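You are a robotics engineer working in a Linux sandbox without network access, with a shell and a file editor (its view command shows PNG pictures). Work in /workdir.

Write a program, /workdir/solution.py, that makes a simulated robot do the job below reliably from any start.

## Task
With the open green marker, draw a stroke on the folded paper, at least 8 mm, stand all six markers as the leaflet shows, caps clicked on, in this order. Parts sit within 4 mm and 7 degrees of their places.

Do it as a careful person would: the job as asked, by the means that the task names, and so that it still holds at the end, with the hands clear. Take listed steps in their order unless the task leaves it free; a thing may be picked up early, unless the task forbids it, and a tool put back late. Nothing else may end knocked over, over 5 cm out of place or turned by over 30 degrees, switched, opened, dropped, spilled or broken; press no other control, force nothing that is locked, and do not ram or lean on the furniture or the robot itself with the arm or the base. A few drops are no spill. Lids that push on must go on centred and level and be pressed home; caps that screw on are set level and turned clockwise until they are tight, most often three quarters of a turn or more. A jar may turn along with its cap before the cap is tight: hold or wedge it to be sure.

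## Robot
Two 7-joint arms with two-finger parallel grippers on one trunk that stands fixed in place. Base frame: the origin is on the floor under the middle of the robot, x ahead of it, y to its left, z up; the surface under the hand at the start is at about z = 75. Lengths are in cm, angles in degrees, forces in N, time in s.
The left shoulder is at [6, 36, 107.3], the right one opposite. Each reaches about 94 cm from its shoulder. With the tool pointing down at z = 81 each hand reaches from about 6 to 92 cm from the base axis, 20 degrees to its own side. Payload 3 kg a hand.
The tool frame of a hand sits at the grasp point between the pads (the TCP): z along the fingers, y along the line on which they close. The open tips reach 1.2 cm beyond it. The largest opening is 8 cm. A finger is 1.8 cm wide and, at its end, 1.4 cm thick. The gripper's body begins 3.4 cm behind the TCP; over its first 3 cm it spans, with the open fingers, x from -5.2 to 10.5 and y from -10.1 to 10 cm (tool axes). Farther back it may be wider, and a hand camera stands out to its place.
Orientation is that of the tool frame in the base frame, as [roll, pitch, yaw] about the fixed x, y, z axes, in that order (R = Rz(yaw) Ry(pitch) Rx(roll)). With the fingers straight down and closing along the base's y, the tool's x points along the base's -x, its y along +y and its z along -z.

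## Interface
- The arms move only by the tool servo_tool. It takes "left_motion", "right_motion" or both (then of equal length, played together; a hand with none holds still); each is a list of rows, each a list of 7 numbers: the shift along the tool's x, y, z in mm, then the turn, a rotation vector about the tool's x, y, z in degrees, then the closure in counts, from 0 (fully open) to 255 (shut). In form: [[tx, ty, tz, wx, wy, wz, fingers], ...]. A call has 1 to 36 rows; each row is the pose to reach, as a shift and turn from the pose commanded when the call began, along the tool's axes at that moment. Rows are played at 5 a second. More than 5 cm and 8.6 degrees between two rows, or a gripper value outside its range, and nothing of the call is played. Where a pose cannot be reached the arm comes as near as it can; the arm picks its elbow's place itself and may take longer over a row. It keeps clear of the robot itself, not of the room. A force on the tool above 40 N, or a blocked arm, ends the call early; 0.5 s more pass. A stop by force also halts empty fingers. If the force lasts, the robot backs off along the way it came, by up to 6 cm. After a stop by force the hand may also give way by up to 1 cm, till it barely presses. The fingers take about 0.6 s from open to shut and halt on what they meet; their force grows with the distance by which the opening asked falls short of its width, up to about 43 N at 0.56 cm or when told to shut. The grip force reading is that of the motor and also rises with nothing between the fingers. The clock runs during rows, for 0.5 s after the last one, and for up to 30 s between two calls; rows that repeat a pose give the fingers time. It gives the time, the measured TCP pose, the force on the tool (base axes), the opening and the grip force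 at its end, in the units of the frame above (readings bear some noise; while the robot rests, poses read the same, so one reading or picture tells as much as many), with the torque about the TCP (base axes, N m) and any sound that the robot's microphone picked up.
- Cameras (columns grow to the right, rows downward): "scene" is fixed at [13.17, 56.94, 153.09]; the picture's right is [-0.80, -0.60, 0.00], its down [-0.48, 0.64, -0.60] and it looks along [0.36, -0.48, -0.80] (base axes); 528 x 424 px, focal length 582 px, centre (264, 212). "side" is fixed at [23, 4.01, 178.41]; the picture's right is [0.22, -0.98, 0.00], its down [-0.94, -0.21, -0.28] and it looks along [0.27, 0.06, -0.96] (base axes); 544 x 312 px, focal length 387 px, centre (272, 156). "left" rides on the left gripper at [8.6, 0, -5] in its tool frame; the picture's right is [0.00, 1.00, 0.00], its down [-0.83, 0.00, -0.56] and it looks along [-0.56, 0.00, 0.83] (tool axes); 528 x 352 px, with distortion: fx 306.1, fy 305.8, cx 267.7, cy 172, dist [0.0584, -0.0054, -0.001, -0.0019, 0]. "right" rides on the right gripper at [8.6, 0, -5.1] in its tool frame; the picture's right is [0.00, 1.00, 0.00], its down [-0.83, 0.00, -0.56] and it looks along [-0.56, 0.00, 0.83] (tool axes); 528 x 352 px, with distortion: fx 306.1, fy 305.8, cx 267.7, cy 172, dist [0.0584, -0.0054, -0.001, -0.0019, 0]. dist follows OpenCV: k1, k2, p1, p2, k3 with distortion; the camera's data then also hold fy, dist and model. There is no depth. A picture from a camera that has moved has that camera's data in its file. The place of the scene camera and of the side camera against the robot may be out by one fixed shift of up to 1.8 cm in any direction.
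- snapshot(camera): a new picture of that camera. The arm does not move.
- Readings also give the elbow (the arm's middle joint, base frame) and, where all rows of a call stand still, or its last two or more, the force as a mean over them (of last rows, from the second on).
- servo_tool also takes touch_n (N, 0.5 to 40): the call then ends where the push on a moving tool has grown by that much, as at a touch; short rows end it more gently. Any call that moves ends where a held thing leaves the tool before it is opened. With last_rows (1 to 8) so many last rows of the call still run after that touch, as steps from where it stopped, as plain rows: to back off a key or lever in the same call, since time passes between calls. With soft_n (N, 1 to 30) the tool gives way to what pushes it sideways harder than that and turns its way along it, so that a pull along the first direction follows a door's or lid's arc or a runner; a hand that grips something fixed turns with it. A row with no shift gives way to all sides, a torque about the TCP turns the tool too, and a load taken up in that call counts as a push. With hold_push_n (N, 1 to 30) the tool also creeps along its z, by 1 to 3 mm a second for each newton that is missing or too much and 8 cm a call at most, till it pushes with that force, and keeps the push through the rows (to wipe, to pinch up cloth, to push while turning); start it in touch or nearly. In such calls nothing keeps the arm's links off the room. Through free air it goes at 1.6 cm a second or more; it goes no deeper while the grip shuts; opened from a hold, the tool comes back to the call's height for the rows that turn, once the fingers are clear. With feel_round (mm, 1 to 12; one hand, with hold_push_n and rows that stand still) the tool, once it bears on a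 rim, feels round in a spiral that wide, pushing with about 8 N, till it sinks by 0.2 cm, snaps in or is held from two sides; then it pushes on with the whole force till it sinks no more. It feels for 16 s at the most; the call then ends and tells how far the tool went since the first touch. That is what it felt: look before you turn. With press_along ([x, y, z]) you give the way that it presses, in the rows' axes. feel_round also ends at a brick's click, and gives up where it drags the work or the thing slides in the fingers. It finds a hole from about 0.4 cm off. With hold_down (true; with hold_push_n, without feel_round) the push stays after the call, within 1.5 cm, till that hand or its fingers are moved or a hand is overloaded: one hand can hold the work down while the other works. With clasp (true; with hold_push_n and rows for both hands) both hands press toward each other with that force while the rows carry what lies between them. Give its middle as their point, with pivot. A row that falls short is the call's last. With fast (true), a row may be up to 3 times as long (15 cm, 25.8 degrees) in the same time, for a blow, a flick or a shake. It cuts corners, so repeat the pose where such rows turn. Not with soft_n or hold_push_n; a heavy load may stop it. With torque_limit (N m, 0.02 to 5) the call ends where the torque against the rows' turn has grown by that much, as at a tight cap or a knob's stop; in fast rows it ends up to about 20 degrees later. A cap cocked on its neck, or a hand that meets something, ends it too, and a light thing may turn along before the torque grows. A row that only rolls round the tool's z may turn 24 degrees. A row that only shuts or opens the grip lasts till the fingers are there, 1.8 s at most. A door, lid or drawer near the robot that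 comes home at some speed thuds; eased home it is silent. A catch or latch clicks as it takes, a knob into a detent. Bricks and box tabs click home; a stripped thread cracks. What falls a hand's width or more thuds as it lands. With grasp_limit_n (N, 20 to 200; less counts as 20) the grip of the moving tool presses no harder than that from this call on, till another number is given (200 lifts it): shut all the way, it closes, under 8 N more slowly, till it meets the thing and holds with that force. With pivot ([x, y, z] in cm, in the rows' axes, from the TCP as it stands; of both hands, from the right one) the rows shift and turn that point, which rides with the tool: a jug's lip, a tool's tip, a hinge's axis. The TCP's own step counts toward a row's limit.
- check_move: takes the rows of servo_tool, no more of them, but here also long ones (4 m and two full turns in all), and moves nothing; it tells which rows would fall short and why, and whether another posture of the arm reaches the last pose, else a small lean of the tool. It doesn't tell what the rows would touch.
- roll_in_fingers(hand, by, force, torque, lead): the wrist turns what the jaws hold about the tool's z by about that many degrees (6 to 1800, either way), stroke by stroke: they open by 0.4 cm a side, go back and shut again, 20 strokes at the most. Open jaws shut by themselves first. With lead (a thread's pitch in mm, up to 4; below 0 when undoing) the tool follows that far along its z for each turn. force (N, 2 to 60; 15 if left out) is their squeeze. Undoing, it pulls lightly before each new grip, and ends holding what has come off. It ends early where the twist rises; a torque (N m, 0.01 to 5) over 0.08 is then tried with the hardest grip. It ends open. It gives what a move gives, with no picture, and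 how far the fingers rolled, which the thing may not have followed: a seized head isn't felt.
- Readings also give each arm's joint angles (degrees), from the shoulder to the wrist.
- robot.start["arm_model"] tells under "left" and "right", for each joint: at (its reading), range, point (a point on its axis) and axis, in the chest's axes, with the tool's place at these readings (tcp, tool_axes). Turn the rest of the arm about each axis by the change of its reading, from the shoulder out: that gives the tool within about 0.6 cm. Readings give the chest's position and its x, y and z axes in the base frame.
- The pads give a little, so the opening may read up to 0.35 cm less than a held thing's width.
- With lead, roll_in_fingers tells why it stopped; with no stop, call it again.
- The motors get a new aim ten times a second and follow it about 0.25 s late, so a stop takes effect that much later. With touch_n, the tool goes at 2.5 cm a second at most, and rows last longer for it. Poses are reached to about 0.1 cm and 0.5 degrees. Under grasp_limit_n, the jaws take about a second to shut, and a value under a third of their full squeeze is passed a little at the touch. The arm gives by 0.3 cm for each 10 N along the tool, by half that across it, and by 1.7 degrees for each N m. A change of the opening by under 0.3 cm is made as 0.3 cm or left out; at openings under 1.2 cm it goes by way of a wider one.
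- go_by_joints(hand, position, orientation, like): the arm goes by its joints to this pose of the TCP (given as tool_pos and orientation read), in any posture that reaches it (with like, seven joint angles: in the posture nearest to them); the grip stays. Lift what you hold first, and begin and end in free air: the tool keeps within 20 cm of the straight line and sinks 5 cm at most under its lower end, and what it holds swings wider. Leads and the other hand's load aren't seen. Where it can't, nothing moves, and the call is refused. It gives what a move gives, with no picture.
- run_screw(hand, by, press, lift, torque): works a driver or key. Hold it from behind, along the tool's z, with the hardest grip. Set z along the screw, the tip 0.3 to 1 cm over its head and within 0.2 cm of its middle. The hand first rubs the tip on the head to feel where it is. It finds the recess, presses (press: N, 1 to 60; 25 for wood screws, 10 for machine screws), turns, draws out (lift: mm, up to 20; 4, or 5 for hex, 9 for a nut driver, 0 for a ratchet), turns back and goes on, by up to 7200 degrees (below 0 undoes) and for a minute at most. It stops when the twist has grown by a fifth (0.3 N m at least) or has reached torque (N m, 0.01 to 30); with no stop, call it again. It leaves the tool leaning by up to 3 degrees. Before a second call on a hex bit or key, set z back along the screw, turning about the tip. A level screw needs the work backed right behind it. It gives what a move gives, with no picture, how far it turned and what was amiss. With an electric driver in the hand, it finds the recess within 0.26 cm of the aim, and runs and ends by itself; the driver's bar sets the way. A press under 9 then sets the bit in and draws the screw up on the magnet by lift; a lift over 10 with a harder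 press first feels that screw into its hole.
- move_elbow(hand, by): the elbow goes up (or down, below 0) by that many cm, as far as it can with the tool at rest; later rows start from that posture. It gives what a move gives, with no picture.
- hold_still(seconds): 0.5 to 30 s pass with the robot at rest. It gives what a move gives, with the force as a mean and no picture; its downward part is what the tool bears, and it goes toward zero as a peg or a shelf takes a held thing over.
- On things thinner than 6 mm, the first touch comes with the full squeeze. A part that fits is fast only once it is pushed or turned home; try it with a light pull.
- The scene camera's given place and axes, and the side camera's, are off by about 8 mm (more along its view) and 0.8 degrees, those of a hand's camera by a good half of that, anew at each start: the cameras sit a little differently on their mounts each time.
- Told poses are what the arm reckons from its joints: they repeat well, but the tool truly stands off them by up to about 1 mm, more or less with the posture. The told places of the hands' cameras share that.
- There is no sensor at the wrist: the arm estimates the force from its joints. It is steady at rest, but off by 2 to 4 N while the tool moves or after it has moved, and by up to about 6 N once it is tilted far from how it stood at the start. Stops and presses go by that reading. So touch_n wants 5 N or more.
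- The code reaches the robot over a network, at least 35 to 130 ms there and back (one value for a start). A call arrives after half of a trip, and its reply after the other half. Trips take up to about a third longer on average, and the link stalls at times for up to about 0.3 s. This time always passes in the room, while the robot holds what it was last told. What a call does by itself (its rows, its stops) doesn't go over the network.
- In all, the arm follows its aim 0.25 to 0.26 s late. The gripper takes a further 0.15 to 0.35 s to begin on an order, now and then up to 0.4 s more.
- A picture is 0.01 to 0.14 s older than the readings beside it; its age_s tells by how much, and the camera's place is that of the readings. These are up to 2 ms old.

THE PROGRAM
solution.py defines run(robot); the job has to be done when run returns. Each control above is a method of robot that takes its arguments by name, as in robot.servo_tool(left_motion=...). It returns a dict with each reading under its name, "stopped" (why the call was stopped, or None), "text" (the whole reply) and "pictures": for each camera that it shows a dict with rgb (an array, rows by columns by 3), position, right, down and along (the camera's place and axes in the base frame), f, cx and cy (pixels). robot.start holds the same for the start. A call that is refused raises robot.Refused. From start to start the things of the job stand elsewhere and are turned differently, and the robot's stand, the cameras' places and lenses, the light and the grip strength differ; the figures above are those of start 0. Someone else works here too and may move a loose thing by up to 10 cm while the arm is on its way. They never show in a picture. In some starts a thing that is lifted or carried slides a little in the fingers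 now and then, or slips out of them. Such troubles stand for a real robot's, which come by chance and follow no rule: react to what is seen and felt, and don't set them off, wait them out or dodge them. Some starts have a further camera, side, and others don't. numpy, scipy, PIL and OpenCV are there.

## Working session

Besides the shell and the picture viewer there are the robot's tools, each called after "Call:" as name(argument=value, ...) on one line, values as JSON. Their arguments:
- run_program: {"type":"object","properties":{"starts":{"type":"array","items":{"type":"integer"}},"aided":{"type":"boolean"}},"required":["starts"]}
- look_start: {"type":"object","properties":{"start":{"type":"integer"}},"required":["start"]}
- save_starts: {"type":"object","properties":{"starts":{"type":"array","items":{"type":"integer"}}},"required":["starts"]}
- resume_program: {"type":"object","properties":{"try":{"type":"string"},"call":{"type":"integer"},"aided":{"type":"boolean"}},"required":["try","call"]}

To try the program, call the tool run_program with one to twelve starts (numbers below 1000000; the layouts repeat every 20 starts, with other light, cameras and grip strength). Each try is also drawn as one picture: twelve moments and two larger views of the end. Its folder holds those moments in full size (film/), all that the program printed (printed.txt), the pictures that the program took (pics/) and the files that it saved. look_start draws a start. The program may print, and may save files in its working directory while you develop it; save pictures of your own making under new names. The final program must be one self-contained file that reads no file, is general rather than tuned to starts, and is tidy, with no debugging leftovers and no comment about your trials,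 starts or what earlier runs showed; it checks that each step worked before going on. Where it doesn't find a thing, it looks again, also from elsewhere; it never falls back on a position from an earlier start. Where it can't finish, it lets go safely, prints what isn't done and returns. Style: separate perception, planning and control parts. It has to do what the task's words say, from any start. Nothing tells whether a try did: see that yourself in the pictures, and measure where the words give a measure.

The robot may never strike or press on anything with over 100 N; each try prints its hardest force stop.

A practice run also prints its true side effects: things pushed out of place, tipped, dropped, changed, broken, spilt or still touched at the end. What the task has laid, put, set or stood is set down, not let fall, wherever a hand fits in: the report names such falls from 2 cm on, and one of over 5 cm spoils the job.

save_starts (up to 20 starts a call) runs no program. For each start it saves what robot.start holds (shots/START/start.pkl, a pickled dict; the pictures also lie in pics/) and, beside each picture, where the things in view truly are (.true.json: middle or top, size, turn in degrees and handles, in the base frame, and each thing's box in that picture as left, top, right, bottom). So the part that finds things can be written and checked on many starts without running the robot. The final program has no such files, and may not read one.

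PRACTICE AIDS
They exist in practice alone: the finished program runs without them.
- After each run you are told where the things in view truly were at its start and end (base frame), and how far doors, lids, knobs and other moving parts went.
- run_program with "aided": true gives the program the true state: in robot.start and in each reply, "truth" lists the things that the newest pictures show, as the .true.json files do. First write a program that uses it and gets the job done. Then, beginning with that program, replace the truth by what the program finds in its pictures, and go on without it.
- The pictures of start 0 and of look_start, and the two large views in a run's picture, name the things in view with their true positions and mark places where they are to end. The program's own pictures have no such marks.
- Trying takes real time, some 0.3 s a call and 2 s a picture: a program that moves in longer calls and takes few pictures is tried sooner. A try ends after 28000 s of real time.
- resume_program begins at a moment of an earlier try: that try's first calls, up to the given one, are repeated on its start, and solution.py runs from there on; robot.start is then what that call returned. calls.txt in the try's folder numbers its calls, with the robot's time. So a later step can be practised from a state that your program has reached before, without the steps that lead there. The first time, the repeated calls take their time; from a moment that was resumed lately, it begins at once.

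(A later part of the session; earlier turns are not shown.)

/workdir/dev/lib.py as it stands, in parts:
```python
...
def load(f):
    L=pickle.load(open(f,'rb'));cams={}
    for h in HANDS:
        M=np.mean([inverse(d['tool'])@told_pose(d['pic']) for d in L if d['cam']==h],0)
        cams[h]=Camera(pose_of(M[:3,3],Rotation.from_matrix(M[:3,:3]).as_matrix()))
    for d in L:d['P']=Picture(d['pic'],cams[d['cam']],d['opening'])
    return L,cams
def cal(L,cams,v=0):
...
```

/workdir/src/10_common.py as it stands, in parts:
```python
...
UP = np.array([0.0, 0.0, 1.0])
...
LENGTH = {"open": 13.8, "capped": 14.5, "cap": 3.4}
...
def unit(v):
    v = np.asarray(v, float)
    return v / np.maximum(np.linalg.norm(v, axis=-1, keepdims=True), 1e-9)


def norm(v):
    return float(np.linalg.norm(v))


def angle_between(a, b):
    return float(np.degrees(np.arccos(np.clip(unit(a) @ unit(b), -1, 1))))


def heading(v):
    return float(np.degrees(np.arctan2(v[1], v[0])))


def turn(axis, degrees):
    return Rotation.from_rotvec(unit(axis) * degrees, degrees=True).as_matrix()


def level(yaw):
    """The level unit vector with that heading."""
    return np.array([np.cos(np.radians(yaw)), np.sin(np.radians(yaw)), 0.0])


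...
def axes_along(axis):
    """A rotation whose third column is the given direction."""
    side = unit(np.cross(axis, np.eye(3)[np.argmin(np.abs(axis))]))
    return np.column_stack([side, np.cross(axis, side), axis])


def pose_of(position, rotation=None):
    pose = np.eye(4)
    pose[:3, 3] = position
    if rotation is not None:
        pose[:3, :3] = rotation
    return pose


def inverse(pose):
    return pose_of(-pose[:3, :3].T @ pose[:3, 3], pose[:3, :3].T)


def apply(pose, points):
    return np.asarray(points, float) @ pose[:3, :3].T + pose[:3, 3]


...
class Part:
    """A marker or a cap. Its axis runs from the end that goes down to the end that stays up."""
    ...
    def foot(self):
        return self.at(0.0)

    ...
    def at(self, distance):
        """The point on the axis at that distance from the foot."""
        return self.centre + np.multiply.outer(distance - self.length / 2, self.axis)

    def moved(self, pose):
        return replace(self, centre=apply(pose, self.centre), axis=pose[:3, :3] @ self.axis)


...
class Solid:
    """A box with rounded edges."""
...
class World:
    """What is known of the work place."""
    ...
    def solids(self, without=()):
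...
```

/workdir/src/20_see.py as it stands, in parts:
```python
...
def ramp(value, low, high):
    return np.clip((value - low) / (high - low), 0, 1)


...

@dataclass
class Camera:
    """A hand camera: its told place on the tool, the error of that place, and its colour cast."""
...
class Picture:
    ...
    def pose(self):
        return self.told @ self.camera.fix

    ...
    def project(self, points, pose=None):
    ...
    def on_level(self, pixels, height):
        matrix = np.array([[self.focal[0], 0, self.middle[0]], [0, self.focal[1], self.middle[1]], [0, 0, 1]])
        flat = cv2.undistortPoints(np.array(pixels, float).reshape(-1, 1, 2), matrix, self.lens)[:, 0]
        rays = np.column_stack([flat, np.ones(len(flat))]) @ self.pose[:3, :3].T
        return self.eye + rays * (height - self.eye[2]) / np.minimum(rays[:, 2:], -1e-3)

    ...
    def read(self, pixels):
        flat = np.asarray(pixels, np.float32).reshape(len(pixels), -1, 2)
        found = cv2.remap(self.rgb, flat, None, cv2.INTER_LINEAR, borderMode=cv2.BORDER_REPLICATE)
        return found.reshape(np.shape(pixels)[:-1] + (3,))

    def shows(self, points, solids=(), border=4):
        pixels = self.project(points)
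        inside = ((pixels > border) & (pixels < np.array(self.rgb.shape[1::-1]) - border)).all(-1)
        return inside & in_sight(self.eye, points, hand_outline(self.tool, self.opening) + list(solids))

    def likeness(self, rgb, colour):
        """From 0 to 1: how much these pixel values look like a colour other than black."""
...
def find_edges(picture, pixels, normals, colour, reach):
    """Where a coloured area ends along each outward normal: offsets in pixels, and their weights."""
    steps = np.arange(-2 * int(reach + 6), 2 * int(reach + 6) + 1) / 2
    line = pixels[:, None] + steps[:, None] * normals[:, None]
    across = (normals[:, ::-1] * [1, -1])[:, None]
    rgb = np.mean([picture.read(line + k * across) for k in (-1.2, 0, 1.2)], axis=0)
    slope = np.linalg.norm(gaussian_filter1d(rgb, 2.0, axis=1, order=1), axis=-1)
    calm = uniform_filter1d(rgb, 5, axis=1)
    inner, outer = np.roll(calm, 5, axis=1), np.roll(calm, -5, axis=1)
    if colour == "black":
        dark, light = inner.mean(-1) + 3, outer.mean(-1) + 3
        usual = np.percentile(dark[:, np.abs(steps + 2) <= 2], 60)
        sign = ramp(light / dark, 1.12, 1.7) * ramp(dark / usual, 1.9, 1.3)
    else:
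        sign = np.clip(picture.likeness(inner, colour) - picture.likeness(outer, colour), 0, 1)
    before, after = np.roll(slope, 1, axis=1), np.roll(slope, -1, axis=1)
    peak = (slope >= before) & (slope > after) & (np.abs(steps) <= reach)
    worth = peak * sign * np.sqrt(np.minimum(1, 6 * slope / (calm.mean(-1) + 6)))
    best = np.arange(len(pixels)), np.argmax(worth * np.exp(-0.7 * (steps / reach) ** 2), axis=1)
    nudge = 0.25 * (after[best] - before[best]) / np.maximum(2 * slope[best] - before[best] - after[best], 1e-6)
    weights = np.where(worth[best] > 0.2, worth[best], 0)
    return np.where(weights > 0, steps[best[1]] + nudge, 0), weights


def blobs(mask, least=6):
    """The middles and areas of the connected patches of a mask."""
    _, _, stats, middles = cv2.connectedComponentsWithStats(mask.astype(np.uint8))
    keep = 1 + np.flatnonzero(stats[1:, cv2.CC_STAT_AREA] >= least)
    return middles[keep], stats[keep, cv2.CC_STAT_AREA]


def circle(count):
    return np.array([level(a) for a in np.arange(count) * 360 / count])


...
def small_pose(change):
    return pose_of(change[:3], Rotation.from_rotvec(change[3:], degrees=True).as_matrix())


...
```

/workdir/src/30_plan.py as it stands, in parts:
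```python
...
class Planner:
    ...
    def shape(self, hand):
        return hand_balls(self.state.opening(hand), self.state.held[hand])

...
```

View /tmp/a.png

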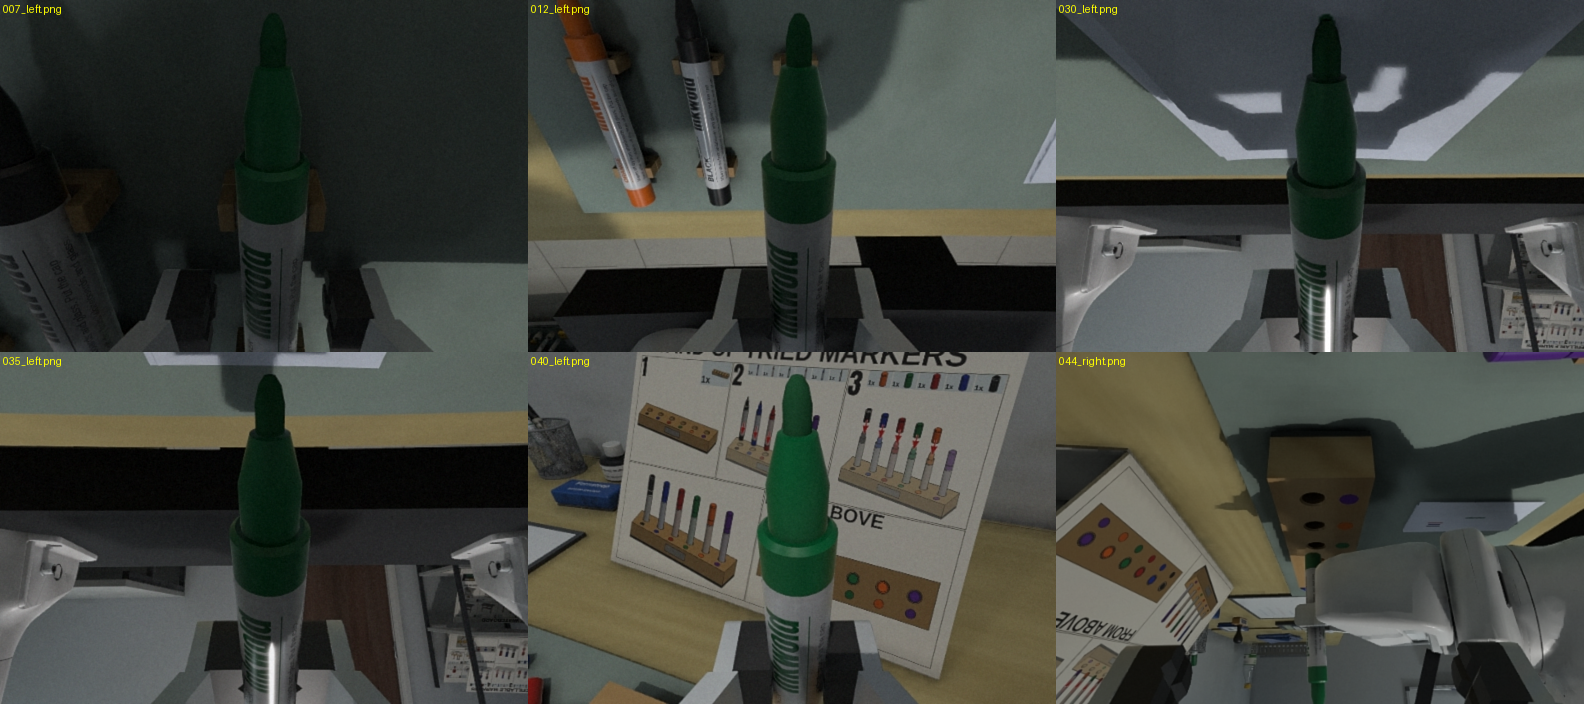

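```bash
cd /workdir && cat > src/22_parts.py <<'E'


# ---- Markers and caps ----

# Radius over the distance from the foot. Between the two ends of BARREL a marker is white.
BARREL = (1.6, 10.1)
BODY = [(0.0, 0.0), (0.01, 0.7), (0.1, 0.78), (1.6, 0.78), (1.61, 0.8), (10.09, 0.8), (10.1, 0.78), (11.0, 0.78)]
PROFILE = {"open": np.array(BODY + [(11.1, 0.68), (11.11, 0.52), (12.1, 0.52), (13.0, 0.29), (13.01, 0.2),
                                    (13.45, 0.2), (13.7, 0.13), (13.79, 0.06), (13.8, 0.0)]),
           "capped": np.array(BODY + [(11.1, 0.78), (11.11, 0.85), (14.35, 0.85), (14.49, 0.7), (14.5, 0.0)]),
           "cap": np.array([(0.0, 0.0), (0.01, 0.85), (3.25, 0.85), (3.39, 0.7), (3.4, 0.0)])}


def surface_seen(kind, eye, points):
    """What rays through the points meet first, in a part's frame: 0 nothing, 1 white, 2 colour."""
    (s, r), (ds, dr) = PROFILE[kind][:-1].T, np.diff(PROFILE[kind], axis=0).T
    ray = points - eye
    base, gain = r + (eye[2] - s) * dr / ds, ray[:, 2:] * dr / ds
    a = (ray[:, :2] ** 2).sum(1, keepdims=True) - gain ** 2
    b = (ray[:, :2] @ eye[:2])[:, None] - base * gain
    square = b * b - a * (eye[:2] @ eye[:2] - base ** 2)
    t = (np.array([-1, 1])[:, None, None] * np.sqrt(np.maximum(square, 0)) - b) / a
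    along = eye[2] + t * ray[:, 2:]
    first = np.where((square >= 0) & (t > 0) & (along >= s) & (along <= s + ds), t, 99).min((0, 2))
    along = eye[2] + first * ray[:, 2]
    return (first < 99) * (2 - ((kind != "cap") & (along > BARREL[0]) & (along < BARREL[1])))


def outline(picture, part, solids=()):
    """Points of a part that should show as edges, their pixels and outward normals, and which are coloured."""
    frame = pose_of(part.foot, axes_along(part.axis))
    eye = apply(inverse(frame), picture.eye)
    pitch = float(np.clip(2.5 / picture.scale(part.centre), 0.07, 0.3))
    points, tangents = [], []
    for (s0, r0), (s1, r1) in zip(PROFILE[part.kind], PROFILE[part.kind][1:]):
        if r0 > 0:
            ring = circle(int(2 * np.pi * r0 / pitch) + 3)
            points.append(r0 * ring + s0 * UP)
            tangents.append(np.cross(UP, ring))
        cosine = (r0 + (eye[2] - s0) * (r1 - r0) / (s1 - s0)) / max(norm(eye[:2]), 1e-6)
        for sense in (-1, 1) if abs(cosine) < 1 and s1 - s0 > pitch else ():
            out = level(heading(eye) + sense * np.degrees(np.arccos(cosine)))
            line = np.linspace(r0 * out + s0 * UP, r1 * out + s1 * UP, int((s1 - s0) / pitch) + 2)
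            points.append(line[1:-1])
            tangents.append(unit(np.diff(line[1:], axis=0)))
    points, tangents = np.vstack(points), np.vstack(tangents)
    sideways = 0.008 * unit(np.cross(tangents, points - eye))
    a, b = (surface_seen(part.kind, eye, points + k * sideways) for k in (-1, 1))
    keep = (a != b) & picture.shows(apply(frame, points), solids)
    pixels, onward, outward = (picture.project(apply(frame, p[keep])) for p in (
        points, points + 0.01 * tangents, points + sideways * np.sign(a - b)[:, None]))
    normals = unit(onward - pixels)[:, ::-1] * [1, -1]
    normals *= np.sign((normals * (outward - pixels)).sum(1))[:, None]
    return apply(frame, points[keep]), pixels, normals, np.maximum(a, b)[keep] == 2


def jog(part, change):
    """A small motion about a part's middle."""
    return pose_of(part.centre) @ small_pose(change) @ pose_of(-part.centre)


def edge_equations(picture, part, solids, reach, barrel):
    """For each point of the outline: how a jog moves it, where its edge is seen, and a weight."""
    points, pixels, normals, coloured = outline(picture, part, solids)
    offsets, weights = np.zeros((2, len(points)))
    for group, colour in ((coloured, part.colour), (~coloured & barrel, "white")):
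        if group.any():
            offsets[group], weights[group] = find_edges(picture, pixels[group], normals[group], colour,
                                                        1.5 + reach * picture.scale(part.centre))
    slopes = np.column_stack([((picture.project(apply(jog(part, step), points)) - pixels) * normals).sum(1)
                              for step in np.eye(6) * 0.01]) / 0.01
    return np.column_stack([slopes, offsets, weights])[coloured | barrel]


def fit_part(pictures, part, prior, solids=(), reach=0.6, barrel=False):
    """Moves a part onto its edges in the pictures. `prior` gives a pose's misfit in standard deviations.

    Returns the part and the share of its outline that was found, in the worst picture.
    """
    for reach in np.geomspace(reach, 0.08, 6):
        tables = [edge_equations(picture, part, solids, reach, barrel) for picture in pictures]
        tables = [table for table in tables if len(table) >= 8]
        if not tables:
            return part, 0.0
        rows = np.vstack(tables)
        slopes, offsets = rows[:, :6], rows[:, 6]
        weights = rows[:, 7] * np.concatenate([np.full(len(t), 8 / np.sqrt(len(t) + 20)) for t in tables])
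        misfit = prior(part)
        pulls = np.column_stack([prior(part.moved(jog(part, step))) - misfit for step in np.eye(6) * 0.01]) / 0.01
        damping = np.diag([1, 1, 1] + [part.length / 120] * 3) * 0.5 / reach
        change, tolerance = np.zeros(6), 0.6 + 2 * np.median(np.abs(offsets))
        for _ in range(5):
            trust = weights / np.sqrt(1 + ((offsets - slopes @ change) / tolerance) ** 2)
            change = np.linalg.lstsq(np.vstack([slopes * trust[:, None], pulls, damping]),
                                     np.concatenate([offsets * trust, -misfit, np.zeros(6)]), rcond=None)[0]
            tolerance = max(0.6, 0.7 * tolerance)
        part = part.moved(jog(part, change))
    near = 0.9 + 0.03 * max(picture.scale(part.centre) for picture in pictures)
    return part, min(np.mean((t[:, 7] > 0) & (np.abs(t[:, 6] - t[:, :6] @ change) < near)) for t in tables)


def resting(part, floor, slack=1.0):
    """The prior of a part that lies or stands as this one does, on the floor or a little over it."""
    if abs(part.axis[2]) > 0.7:
        return lambda p: np.array([(p.centre[2] - floor - p.length / 2) / 0.4, *p.axis[:2] / 0.04]) / slack
    lift = 0.0 if part.kind == "cap" else 0.5
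    return lambda p: np.array([(p.centre[2] - floor - lift - p.radius) / 0.4, p.axis[2] / 0.04]) / slack


def colour_mass(picture, colour, scale):
    """From 0 to 1 for each pixel: how much it looks like a small thing of that colour."""
    soft = cv2.GaussianBlur(picture.rgb, (0, 0), 1.0)
    if colour != "black":
        return picture.likeness(soft, colour).astype(np.float32)
    bright = soft.max(-1) + 2
    disc = cv2.getStructuringElement(cv2.MORPH_ELLIPSE, (int(1.6 * scale) * 2 + 1,) * 2)
    return ramp(bright / cv2.morphologyEx(bright, cv2.MORPH_CLOSE, disc), 0.7, 0.4)


def stencil(kind):
    """Places (along the axis from the middle, across it) that have a part's colour, and places that don't."""
    if kind == "cap":
        inside = [(a, b) for a in (-1.3, -0.6, 0, 0.6, 1.3) for b in (-0.5, 0, 0.5)]
        outside = [(a, b) for a in (-1.2, 0, 1.2) for b in (-1.3, 1.3)] + [(a, b) for a in (-2.4, 2.4) for b in (-0.4, 0.4)]
        return [np.array(inside)], [np.array(outside[:6]), np.array(outside[6:])]
    half = LENGTH[kind] / 2
    ends = [np.array([(s - half, b) for s in row for b in (-0.3, 0.3)]) for row in ((0.5, 1.1), (10.5, 11.3, 12.2))]
    return ends, [np.array([(s - half, b) for s in (2.3, 3, 4, 5) for b in (-0.3, 0.3)])]


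def spot_parts(picture, kind, colour, floor, solids):
    """Lying or standing parts of one kind and colour in a picture, each with the share of its outline found."""
    height = floor + (0.85 if kind == "cap" else 1.3)
    scale = picture.scale(picture.on_level(picture.middle, height)[0])
    mass = colour_mass(picture, colour, scale)
    smooth = cv2.GaussianBlur(mass, (0, 0), 0.5 * scale)
    peaks = (smooth > 0.35) & (smooth >= cv2.dilate(smooth, np.ones((int(scale) * 2 + 1,) * 2)))
    if not peaks.any():
        return []
    seeds = picture.on_level(blobs(peaks, 1)[0], height)
    ways = circle(24)[:12] if kind == "cap" else circle(180)
    back = np.array([-0.5, 0, 0.5]) if kind == "cap" else np.arange(10.4, 13.1, 0.5) - LENGTH[kind] / 2
    guesses = []
    for seed in seeds[picture.shows(seeds, solids)]:
        centres = seed - back[:, None, None] * ways

        def share(places):
            spots = centres[:, :, None] + places[:, :1] * ways[:, None] + places[:, 1:] * np.cross(UP, ways)[:, None]
            return sample(mass, picture.project(spots)).mean(-1)
        inside, outside = stencil(kind)
        score = np.min([share(p) for p in inside], axis=0) - np.mean([share(p) for p in outside], axis=0)
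        i, j = np.unravel_index(score.argmax(), score.shape)
        guesses.append((score[i, j], Part(kind, colour, centres[i, j], ways[j])))
    guesses = [part for score, part in sorted(guesses, key=lambda g: -g[0])[:4] if score > 0.25]
    if kind == "cap":
        guesses += [replace(g, centre=picture.on_level(picture.project(g.centre), floor + g.length / 2)[0], axis=UP)
                    for g in guesses]
    return sorted((fit_part([picture], g, resting(g, floor), solids) for g in guesses), key=lambda f: -f[1])
E
python3 - <<'E'
s=open('/workdir/src/20_see.py').read()
s=s.replace('''        flat = np.asarray(pixels, np.float32).reshape(len(pixels), -1, 2)
        found = cv2.remap(self.rgb, flat, None, cv2.INTER_LINEAR, borderMode=cv2.BORDER_REPLICATE)
        return found.reshape(np.shape(pixels)[:-1] + (3,))
''','''        return sample(self.rgb, pixels)
''')
s=s.replace('''@dataclass
class Camera:''','''def sample(image, pixels):
    flat = np.asarray(pixels, np.float32).reshape(len(pixels), -1, 2)
    found = cv2.remap(image, flat, None, cv2.INTER_LINEAR, borderMode=cv2.BORDER_REPLICATE)
    return found.reshape(np.shape(pixels)[:-1] + image.shape[2:])


@dataclass
class Camera:''')
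s=s.replace('''    else:
        sign = np.clip(picture.likeness''','''    elif colour == "white":
        sign = 0.8
    else:
        sign = np.clip(picture.likeness''')
open('/workdir/src/20_see.py','w').write(s)
E
cat >> dev/lib.py <<'E'
def tparts(T):
    o={}
    for n,t in T.items():
        w=n.split()
        if w[0] in('open','capped','loose'):
            p=Part({'loose':'cap'}.get(w[0],w[0]),w[1],np.array(t['centre']),level(t['yaw']+90) if t['tilt']>45 else UP);o[p.name]=p
    return o
def overlay(P,part,solids=(),size=300,gain=None,pad=14):
    pts,pix,nrm,col=outline(P,part,solids)
    if not len(pix):return np.zeros((size,size,3),'uint8')
    c=(pix.min(0)+pix.max(0))/2;h=np.ptp(pix,axis=0).max()/2+pad;k=size/2/h
    im=cv2.warpAffine(P.rgb,np.array([[k,0,size/2-k*c[0]],[0,k,size/2-k*c[1]]]),(size,size),flags=cv2.INTER_CUBIC)
    im=np.ascontiguousarray((255*(im.clip(0)/np.percentile(im,99)).clip(0,1)**.7).astype('uint8'))
    for p in pix:cv2.circle(im,tuple(((p-c)*k+size/2).round().astype(int).tolist()),1 if size>350 else 0,(255,255,0),-1)
    return im
def sheet(ims,out='/tmp/a.png',cols=6):
    ims=list(ims)+[ims[0]*0]*(-len(ims)%cols)
    Image.fromarray(np.vstack([np.hstack(ims[i:i+cols]) for i in range(0,len(ims),cols)])).save(out)
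def label(im,t):
    cv2.putText(im,t,(3,12),0,.4,(0,255,255),1);return im
E
cat > dev/t2.py <<'E'
from lib import *
ims=[]
for f in sorted(glob.glob('runs/00[45]*/log.pkl')):
    L,cams=load(f);S=cal(L,cams);T=tparts(L[-1]['truth']);print(f)
    for d in L:
        if d['name']!='side':continue
        W=World(stand=S[d['cam']]);c=W.stand.pose[:3,3];W.leaflet=Solid(pose_of(c+[9,10,-5],turn([0,1,0],22))@pose_of([10,0,14]),np.array([10,27,16.]))
        for n,p in sorted(T.items(),key=lambda x:x[1].kind=='cap'):
            t0=time.time();r=spot_parts(d['P'],p.kind,p.colour,W.stand.floor,W.solids());vis=d['P'].shows(p.centre,W.solids())
            ok=[x for x in r if norm(x[0].centre-p.centre)<1.5];bad=[x for x in r if norm(x[0].centre-p.centre)>=1.5]
            if vis or bad:
                print('  ',d['cam'],n,bool(vis),[(round(float(s),2),(q.centre-p.centre).round(1).tolist(),round(min(angle_between(q.axis,p.axis),180-angle_between(q.axis,p.axis) if p.kind=='cap' else 999))) for q,s in ok[:2]],'BAD',[round(float(s),2) for q,s in bad[:2]],'%.1fs'%(time.time()-t0))
            for q,s in bad[:1]:
                if s>.5:ims.append(label(overlay(d['P'],q),n+' %.2f'%s))
            if ok and p.kind!='cap':W.parts[n]=ok[0][0]
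if ims:sheet(ims[:24])
E
python3 dev/t2.py
```

```text
runs/004_start11/log.pkl
   left green marker True [(0.88, [-0.1, -0.1, -0.4], 1)] BAD [0.48] 0.1s
   left black marker True [(0.85, [-0.2, -0.1, -0.4], 2)] BAD [0.3, 0.23] 0.1s
   left orange marker True [(0.85, [-0.2, 0.0, -0.4], 1)] BAD [0.39] 0.1s
   left black cap False [] BAD [0.74, 0.64] 0.1s
   left blue cap True [(0.98, [0.0, 0.0, -0.2], 1), (0.8, [0.0, 0.2, 0.9], 89)] BAD [] 0.0s
   left red cap True [(1.0, [0.1, 0.0, -0.2], 0), (0.58, [-0.7, -0.5, 0.9], 88)] BAD [] 0.0s
   right black marker False [] BAD [0.3, 0.3] 0.1s
   right blue marker True [(0.89, [-0.1, -0.1, -0.3], 1)] BAD [0.54] 0.1s
   right red marker True [(0.85, [-0.2, -0.0, -0.4], 1)] BAD [0.5] 0.1s
   right purple marker True [(0.77, [-0.1, -0.0, -0.1], 2)] BAD [0.53] 0.1s
   right black cap True [(0.86, [-0.0, 0.1, -0.1], 1), (0.24, [0.1, -0.3, 0.8], 90)] BAD [0.96, 0.58] 0.1s
   right green cap True [(0.63, [0.0, -0.0, 0.2], 1), (0.24, [0.3, 0.4, 0.9], 90)] BAD [] 0.0s
   right orange cap True [(0.93, [0.0, 0.0, -0.1], 0), (0.31, [-1.1, -0.3, 0.9], 90)] BAD [] 0.0s
runs/005_start14/log.pkl
   left green marker True [(0.84, [-0.1, -0.1, -0.4], 1)] BAD [0.5] 0.1s
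   left black marker True [(0.76, [-0.2, -0.0, -0.4], 2)] BAD [0.68, 0.61] 0.1s
   left orange marker True [(0.87, [-0.2, 0.0, -0.5], 1)] BAD [0.38] 0.1s
   left black cap False [] BAD [0.72, 0.7] 0.1s
   left blue cap True [(0.98, [0.0, 0.1, -0.2], 0), (0.84, [-0.6, -0.6, 0.8], 89)] BAD [] 0.0s
   left red cap True [(0.98, [0.1, 0.0, -0.4], 1), (0.64, [-0.8, 0.3, 0.8], 89)] BAD [] 0.0s
   right black marker False [] BAD [0.4, 0.33] 0.1s
   right blue marker True [(0.89, [-0.2, -0.1, -0.4], 1)] BAD [0.49] 0.1s
   right red marker True [(0.81, [-0.1, 0.0, -0.3], 1)] BAD [0.48] 0.1s
   right purple marker True [(0.82, [-0.1, 0.0, -0.2], 2)] BAD [0.5] 0.1s
   right black cap True [(0.93, [0.1, -0.0, -0.1], 0), (0.82, [0.2, 0.0, 1.0], 89)] BAD [0.74, 0.61] 0.1s
   right green cap True [(0.95, [0.1, 0.1, -0.2], 0), (0.22, [-0.2, 0.1, 0.9], 90)] BAD [] 0.0s
   right orange cap True [(0.8, [-0.0, -0.1, -0.3], 2), (0.67, [0.3, -0.2, 0.8], 89)] BAD [] 0.0s
runs/005_start16/log.pkl
   left green marker True [(0.78, [-0.1, -0.1, -0.4], 1)] BAD [0.46] 0.1s
   left black marker True [(0.76, [-0.1, -0.1, -0.4], 1)] BAD [0.35, 0.31] 0.1s
   left orange marker True [(0.76, [-0.1, 0.0, -0.4], 1)] BAD [0.38] 0.1s
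   left black cap False [] BAD [0.74, 0.59] 0.1s
   left blue cap True [(0.93, [0.1, -0.1, -0.3], 2), (0.44, [0.1, -0.5, 0.9], 90)] BAD [] 0.0s
   left red cap True [(0.93, [-0.0, -0.1, -0.3], 2), (0.67, [-0.3, 0.3, 0.8], 89)] BAD [] 0.0s
   right black marker False [] BAD [0.65, 0.53] 0.1s
   right blue marker True [(0.87, [-0.2, -0.1, -0.3], 1)] BAD [0.49] 0.1s
   right red marker True [(0.87, [-0.2, -0.0, -0.3], 1)] BAD [0.49] 0.1s
   right purple marker True [(0.87, [-0.1, 0.0, -0.3], 1)] BAD [0.56] 0.1s
   right black cap True [(0.65, [0.1, 0.1, -0.1], 1), (0.24, [0.2, -0.4, 0.9], 90)] BAD [0.86, 0.61] 0.1s
   right green cap True [(0.88, [0.0, 0.1, -0.0], 1), (0.53, [-0.5, -0.1, 0.9], 89)] BAD [] 0.0s
   right orange cap True [(0.95, [0.0, -0.0, -0.2], 0), (0.82, [-0.3, 0.3, 0.9], 89)] BAD [] 0.0s
runs/005_start18/log.pkl
   left green marker True [(0.88, [-0.2, -0.0, -0.2], 2)] BAD [0.49] 0.1s
   left black marker True [(0.87, [-0.1, 0.0, -0.2], 2)] BAD [0.28, 0.25] 0.1s
   left orange marker True [(0.85, [-0.1, 0.1, -0.3], 2)] BAD [0.4] 0.1s
   left black cap False [] BAD [0.79, 0.73] 0.1s
   left blue cap True [(1.0, [0.2, -0.1, -0.2], 0), (0.18, [0.1, -0.7, 1.0], 90)] BAD [] 0.0s
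   left red cap True [(1.0, [0.1, -0.2, -0.1], 0), (0.73, [0.1, -0.4, 0.9], 90)] BAD [] 0.0s
   right black marker False [] BAD [0.33, 0.25] 0.1s
   right blue marker True [(0.94, [-0.1, -0.1, -0.3], 2)] BAD [0.5] 0.1s
   right red marker True [(0.9, [-0.2, -0.0, -0.4], 1)] BAD [0.47] 0.1s
   right purple marker True [(0.86, [-0.2, -0.0, -0.2], 2)] BAD [0.55] 0.1s
   right black cap True [(0.89, [0.1, 0.1, -0.1], 1), (0.27, [0.4, -0.0, 0.9], 89)] BAD [0.85, 0.38] 0.1s
   right green cap True [(0.91, [-0.0, -0.0, 0.0], 1), (0.84, [-0.8, 0.3, 0.9], 89)] BAD [] 0.0s
   right orange cap True [(0.91, [-0.0, -0.1, -0.1], 1), (0.4, [0.4, 0.8, 0.9], 90)] BAD [] 0.0s
runs/005_start5/log.pkl
   left green marker True [(0.87, [-0.1, -0.1, -0.3], 1)] BAD [0.49] 0.1s
   left black marker True [(0.83, [-0.1, 0.0, -0.2], 2)] BAD [0.29, 0.22] 0.1s
   left orange marker True [(0.83, [-0.1, 0.1, -0.3], 1)] BAD [0.41] 0.1s
   left black cap False [] BAD [0.72, 0.71] 0.1s
   left blue cap True [(1.0, [0.1, 0.0, -0.2], 1), (0.47, [-0.3, -0.3, -0.8], 90)] BAD [] 0.0s
   left red cap True [(0.98, [0.2, 0.1, -0.0], 1), (0.73, [-0.7, -0.0, 1.0], 89)] BAD [] 0.0s
   right black marker False [] BAD [0.77, 0.33] 0.1s
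   right blue marker True [(0.9, [-0.1, -0.1, -0.3], 1)] BAD [0.51] 0.1s
   right red marker True [(0.9, [-0.1, -0.0, -0.3], 1)] BAD [0.51] 0.1s
   right purple marker True [(0.84, [-0.1, -0.0, -0.2], 1)] BAD [0.57] 0.1s
   right black cap True [(0.82, [0.1, -0.0, 0.1], 4), (0.44, [0.2, -0.9, 0.9], 90)] BAD [0.79, 0.38] 0.1s
   right green cap True [(0.98, [0.1, -0.0, -0.1], 0), (0.45, [-0.4, 0.2, -0.8], 90)] BAD [] 0.0s
   right orange cap True [(0.93, [0.1, -0.1, -0.3], 2), (0.82, [0.4, -0.6, 0.7], 89)] BAD [] 0.0s
runs/005_start9/log.pkl
   left green marker True [(0.88, [-0.1, -0.2, -0.3], 1)] BAD [0.49] 0.1s
   left black marker True [(0.83, [-0.1, -0.1, -0.3], 2)] BAD [0.68, 0.68] 0.1s
   left orange marker True [(0.84, [-0.2, -0.1, -0.4], 1)] BAD [0.38] 0.1s
   left black cap False [] BAD [0.79, 0.76] 0.1s
   left blue cap True [(0.93, [0.1, -0.0, -0.0], 1), (0.82, [0.2, 0.0, 0.9], 89)] BAD [] 0.0s
   left red cap True [(1.0, [0.1, -0.1, -0.3], 0), (0.33, [-0.0, -0.4, 1.0], 89)] BAD [] 0.0s
   right black marker False [] BAD [0.56, 0.36] 0.1s
   right blue marker True [(0.87, [-0.1, -0.1, -0.4], 2)] BAD [0.52] 0.1s
   right red marker True [(0.78, [-0.1, -0.0, -0.3], 2)] BAD [0.5] 0.1s
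   right purple marker True [(0.77, [-0.0, -0.0, -0.1], 2)] BAD [0.56] 0.1s
   right black cap True [(0.71, [0.1, -0.0, 0.2], 2), (0.41, [-0.8, -0.1, 0.9], 89)] BAD [0.46, 0.38] 0.1s
   right green cap True [(1.0, [0.2, 0.1, 0.0], 1), (0.76, [-0.7, -0.3, 0.9], 89)] BAD [] 0.0s
   right orange cap True [(0.96, [0.1, -0.0, -0.2], 0), (0.69, [-0.1, 0.2, 0.8], 90)] BAD [] 0.0s
```

View /tmp/a.png

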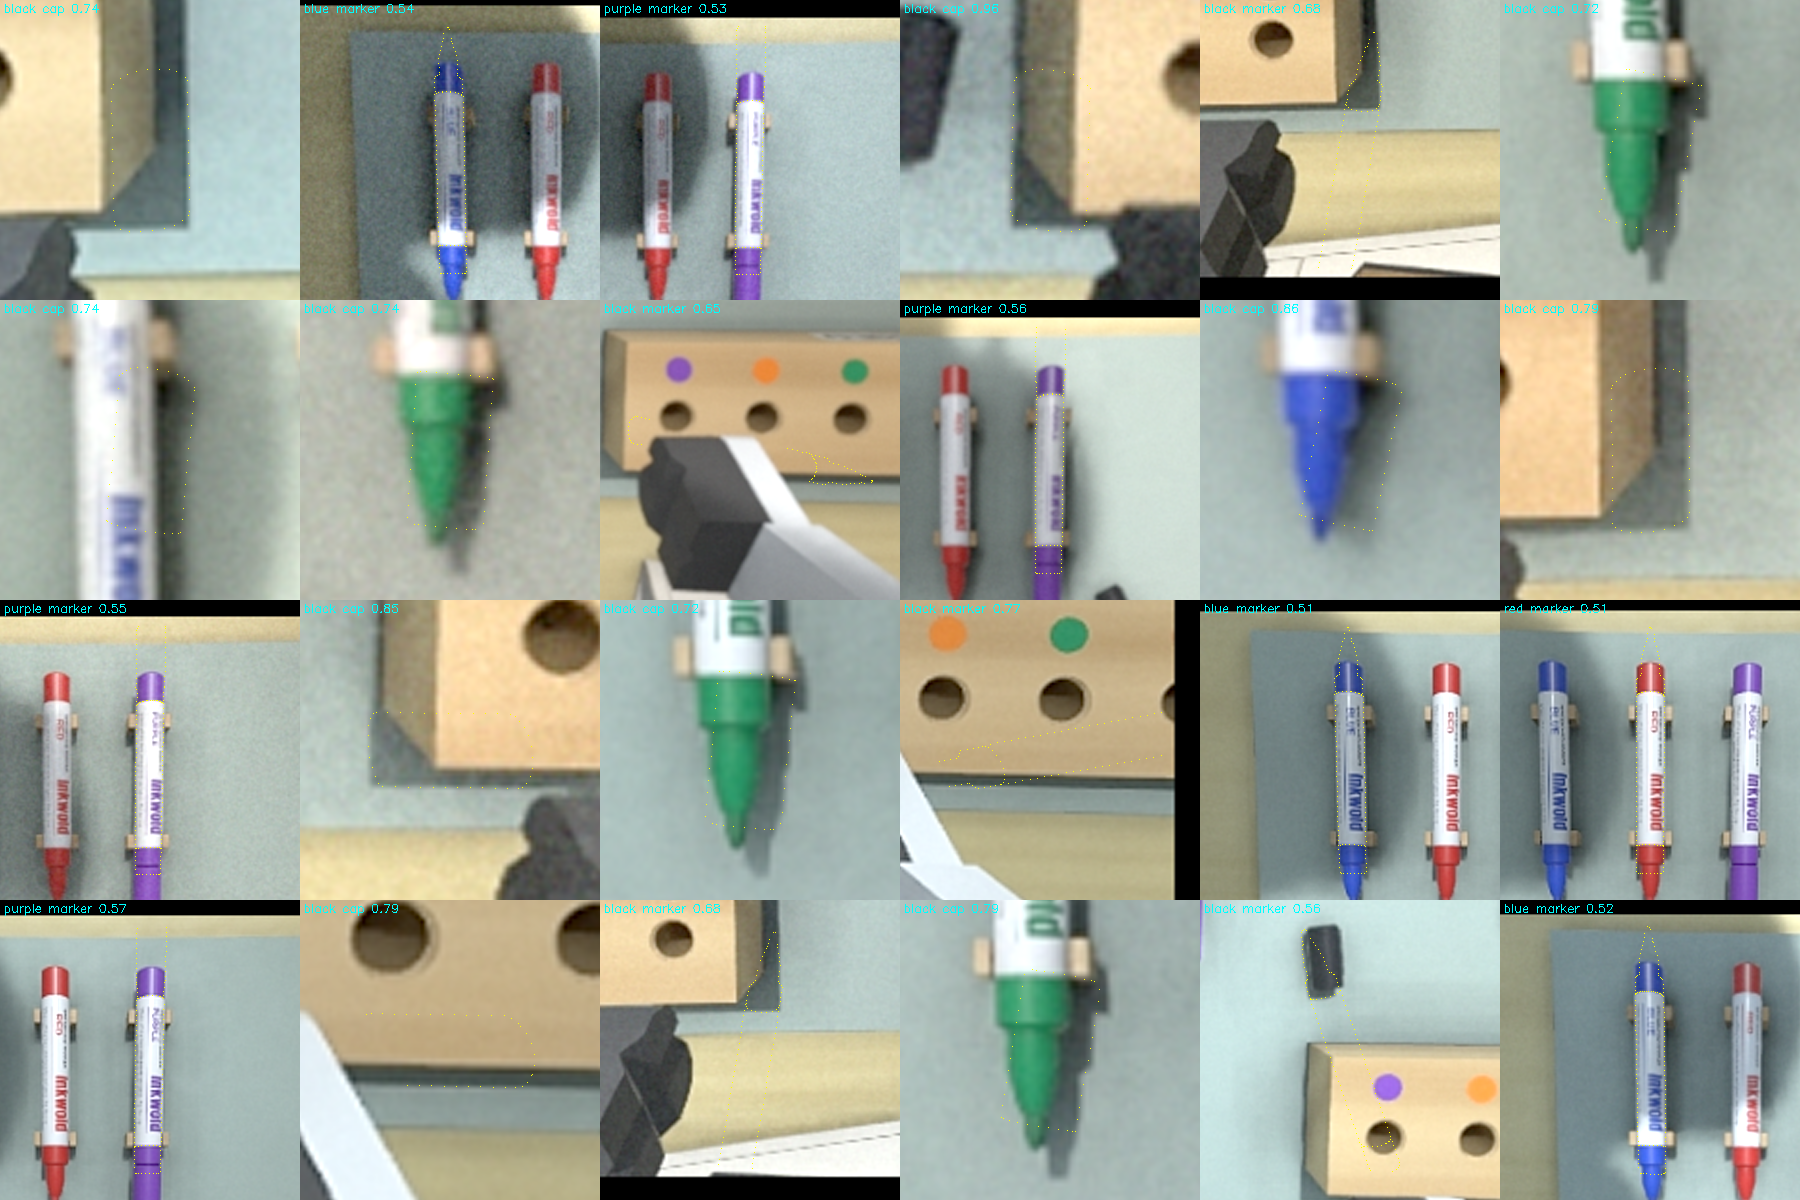

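```bash
cd /workdir && cat > dev/t3.py <<'E'
from lib import *
acc={}
for f in sorted(glob.glob('runs/00[45]*/log.pkl')):
    L,cams=load(f);S=cal(L,cams);T=tparts(L[-1]['truth'])
    for n,p in T.items():
        if p.kind=='cap':continue
        ds=[d for d in L if (d['name'] in('side',) or d['name'].startswith('top') or d['name'].startswith('cal')) and d['P'].shows(p.at(np.array([0,13.])),World(stand=S['left']).solids()).all()]
        q,s=fit_part([d['P'] for d in ds],p,lambda x:np.array([(x.centre[2]-77.5)/.03,x.axis[2]/.002]))
        print(f[5:16],n,len(ds),q.centre-p.centre,q.axis,'%.2f'%s)
        for d in ds:
            if d['name'].startswith('top') and 'marker' in d['name']:
                P=d['P'];side=unit(np.cross(q.axis,P.eye-q.centre));s_=np.arange(-.5,15,1/110);r=np.arange(-1.2,1.2,1/110)
                im=P.read(P.project(q.at(s_)[None]+r[:,None,None]*side));acc.setdefault(n,[]).append(im/im.mean())
ims=[]
for n in('red marker','black marker','purple marker','orange marker'):
    im=np.ascontiguousarray((np.mean(acc[n],0)*130).clip(0,255).astype('uint8'))
    for i in range(0,150):
        x=int((i/10+.5)*110);cv2.line(im,(x,0),(x,20 if i%10==0 else 12 if i%5==0 else 6),(255,255,0))
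    for sg in(-1,1):cv2.polylines(im,[((PROFILE['capped' if 'purple' in n else 'open']*[1,sg]+[.5,1.2])*110).round().astype('int32')],0,(255,255,0))
    ims.append(im)
Image.fromarray(np.vstack(ims)).save('/tmp/a.png')
E
python3 dev/t3.py | head -24
```

```text
004_start11 green marker 2 [-0.01 -0.03 -0.02] [1. 0. 0.] 0.77
004_start11 black marker 2 [-0.03 -0.02 -0.02] [1. 0. 0.] 0.73
004_start11 blue marker 2 [-0.02 -0.03 -0.02] [ 1. -0.  0.] 0.79
004_start11 red marker 2 [-0.05 -0.02 -0.02] [ 1. -0.  0.] 0.72
004_start11 orange marker 2 [-0.03 -0.02 -0.01] [1. 0. 0.] 0.70
004_start11 purple marker 2 [-0.   -0.05 -0.02] [1. 0. 0.] 0.79
005_start14 green marker 2 [-0.01 -0.02 -0.02] [1. 0. 0.] 0.74
005_start14 black marker 2 [-0.03 -0.04 -0.02] [1. 0. 0.] 0.66
005_start14 blue marker 2 [-0.04  0.03 -0.02] [ 1. -0.  0.] 0.82
005_start14 red marker 2 [-0.05  0.02 -0.02] [ 1. -0.  0.] 0.79
005_start14 orange marker 2 [-0.06 -0.04 -0.02] [1. 0. 0.] 0.71
005_start14 purple marker 2 [ 0.01  0.02 -0.01] [ 1. -0.  0.] 0.77
005_start16 green marker 2 [-0.01 -0.05 -0.02] [ 1. -0.  0.] 0.69
005_start16 black marker 2 [-0.01 -0.06 -0.02] [ 1. -0.  0.] 0.62
005_start16 blue marker 2 [-0.05 -0.01 -0.02] [1. 0. 0.] 0.79
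005_start16 red marker 2 [-0.06 -0.   -0.02] [1. 0. 0.] 0.77
005_start16 orange marker 2 [-0.   -0.06 -0.02] [ 1. -0.  0.] 0.69
005_start16 purple marker 2 [-0.   -0.02 -0.02] [1. 0. 0.] 0.80
005_start18 green marker 2 [-0.06 -0.03 -0.  ] [ 1.   -0.01  0.  ] 0.79
005_start18 black marker 2 [-0.03  0.01 -0.01] [ 1.   -0.01  0.  ] 0.74
005_start18 blue marker 2 [-0.02 -0.03 -0.02] [ 1. -0.  0.] 0.80
005_start18 red marker 2 [-0.01 -0.03 -0.02] [ 1. -0.  0.] 0.78
005_start18 orange marker 2 [ 0.01  0.05 -0.01] [ 1.   -0.01  0.  ] 0.76
005_start18 purple marker 2 [-0.04 -0.05 -0.  ] [ 1.   -0.01  0.  ] 0.73
```

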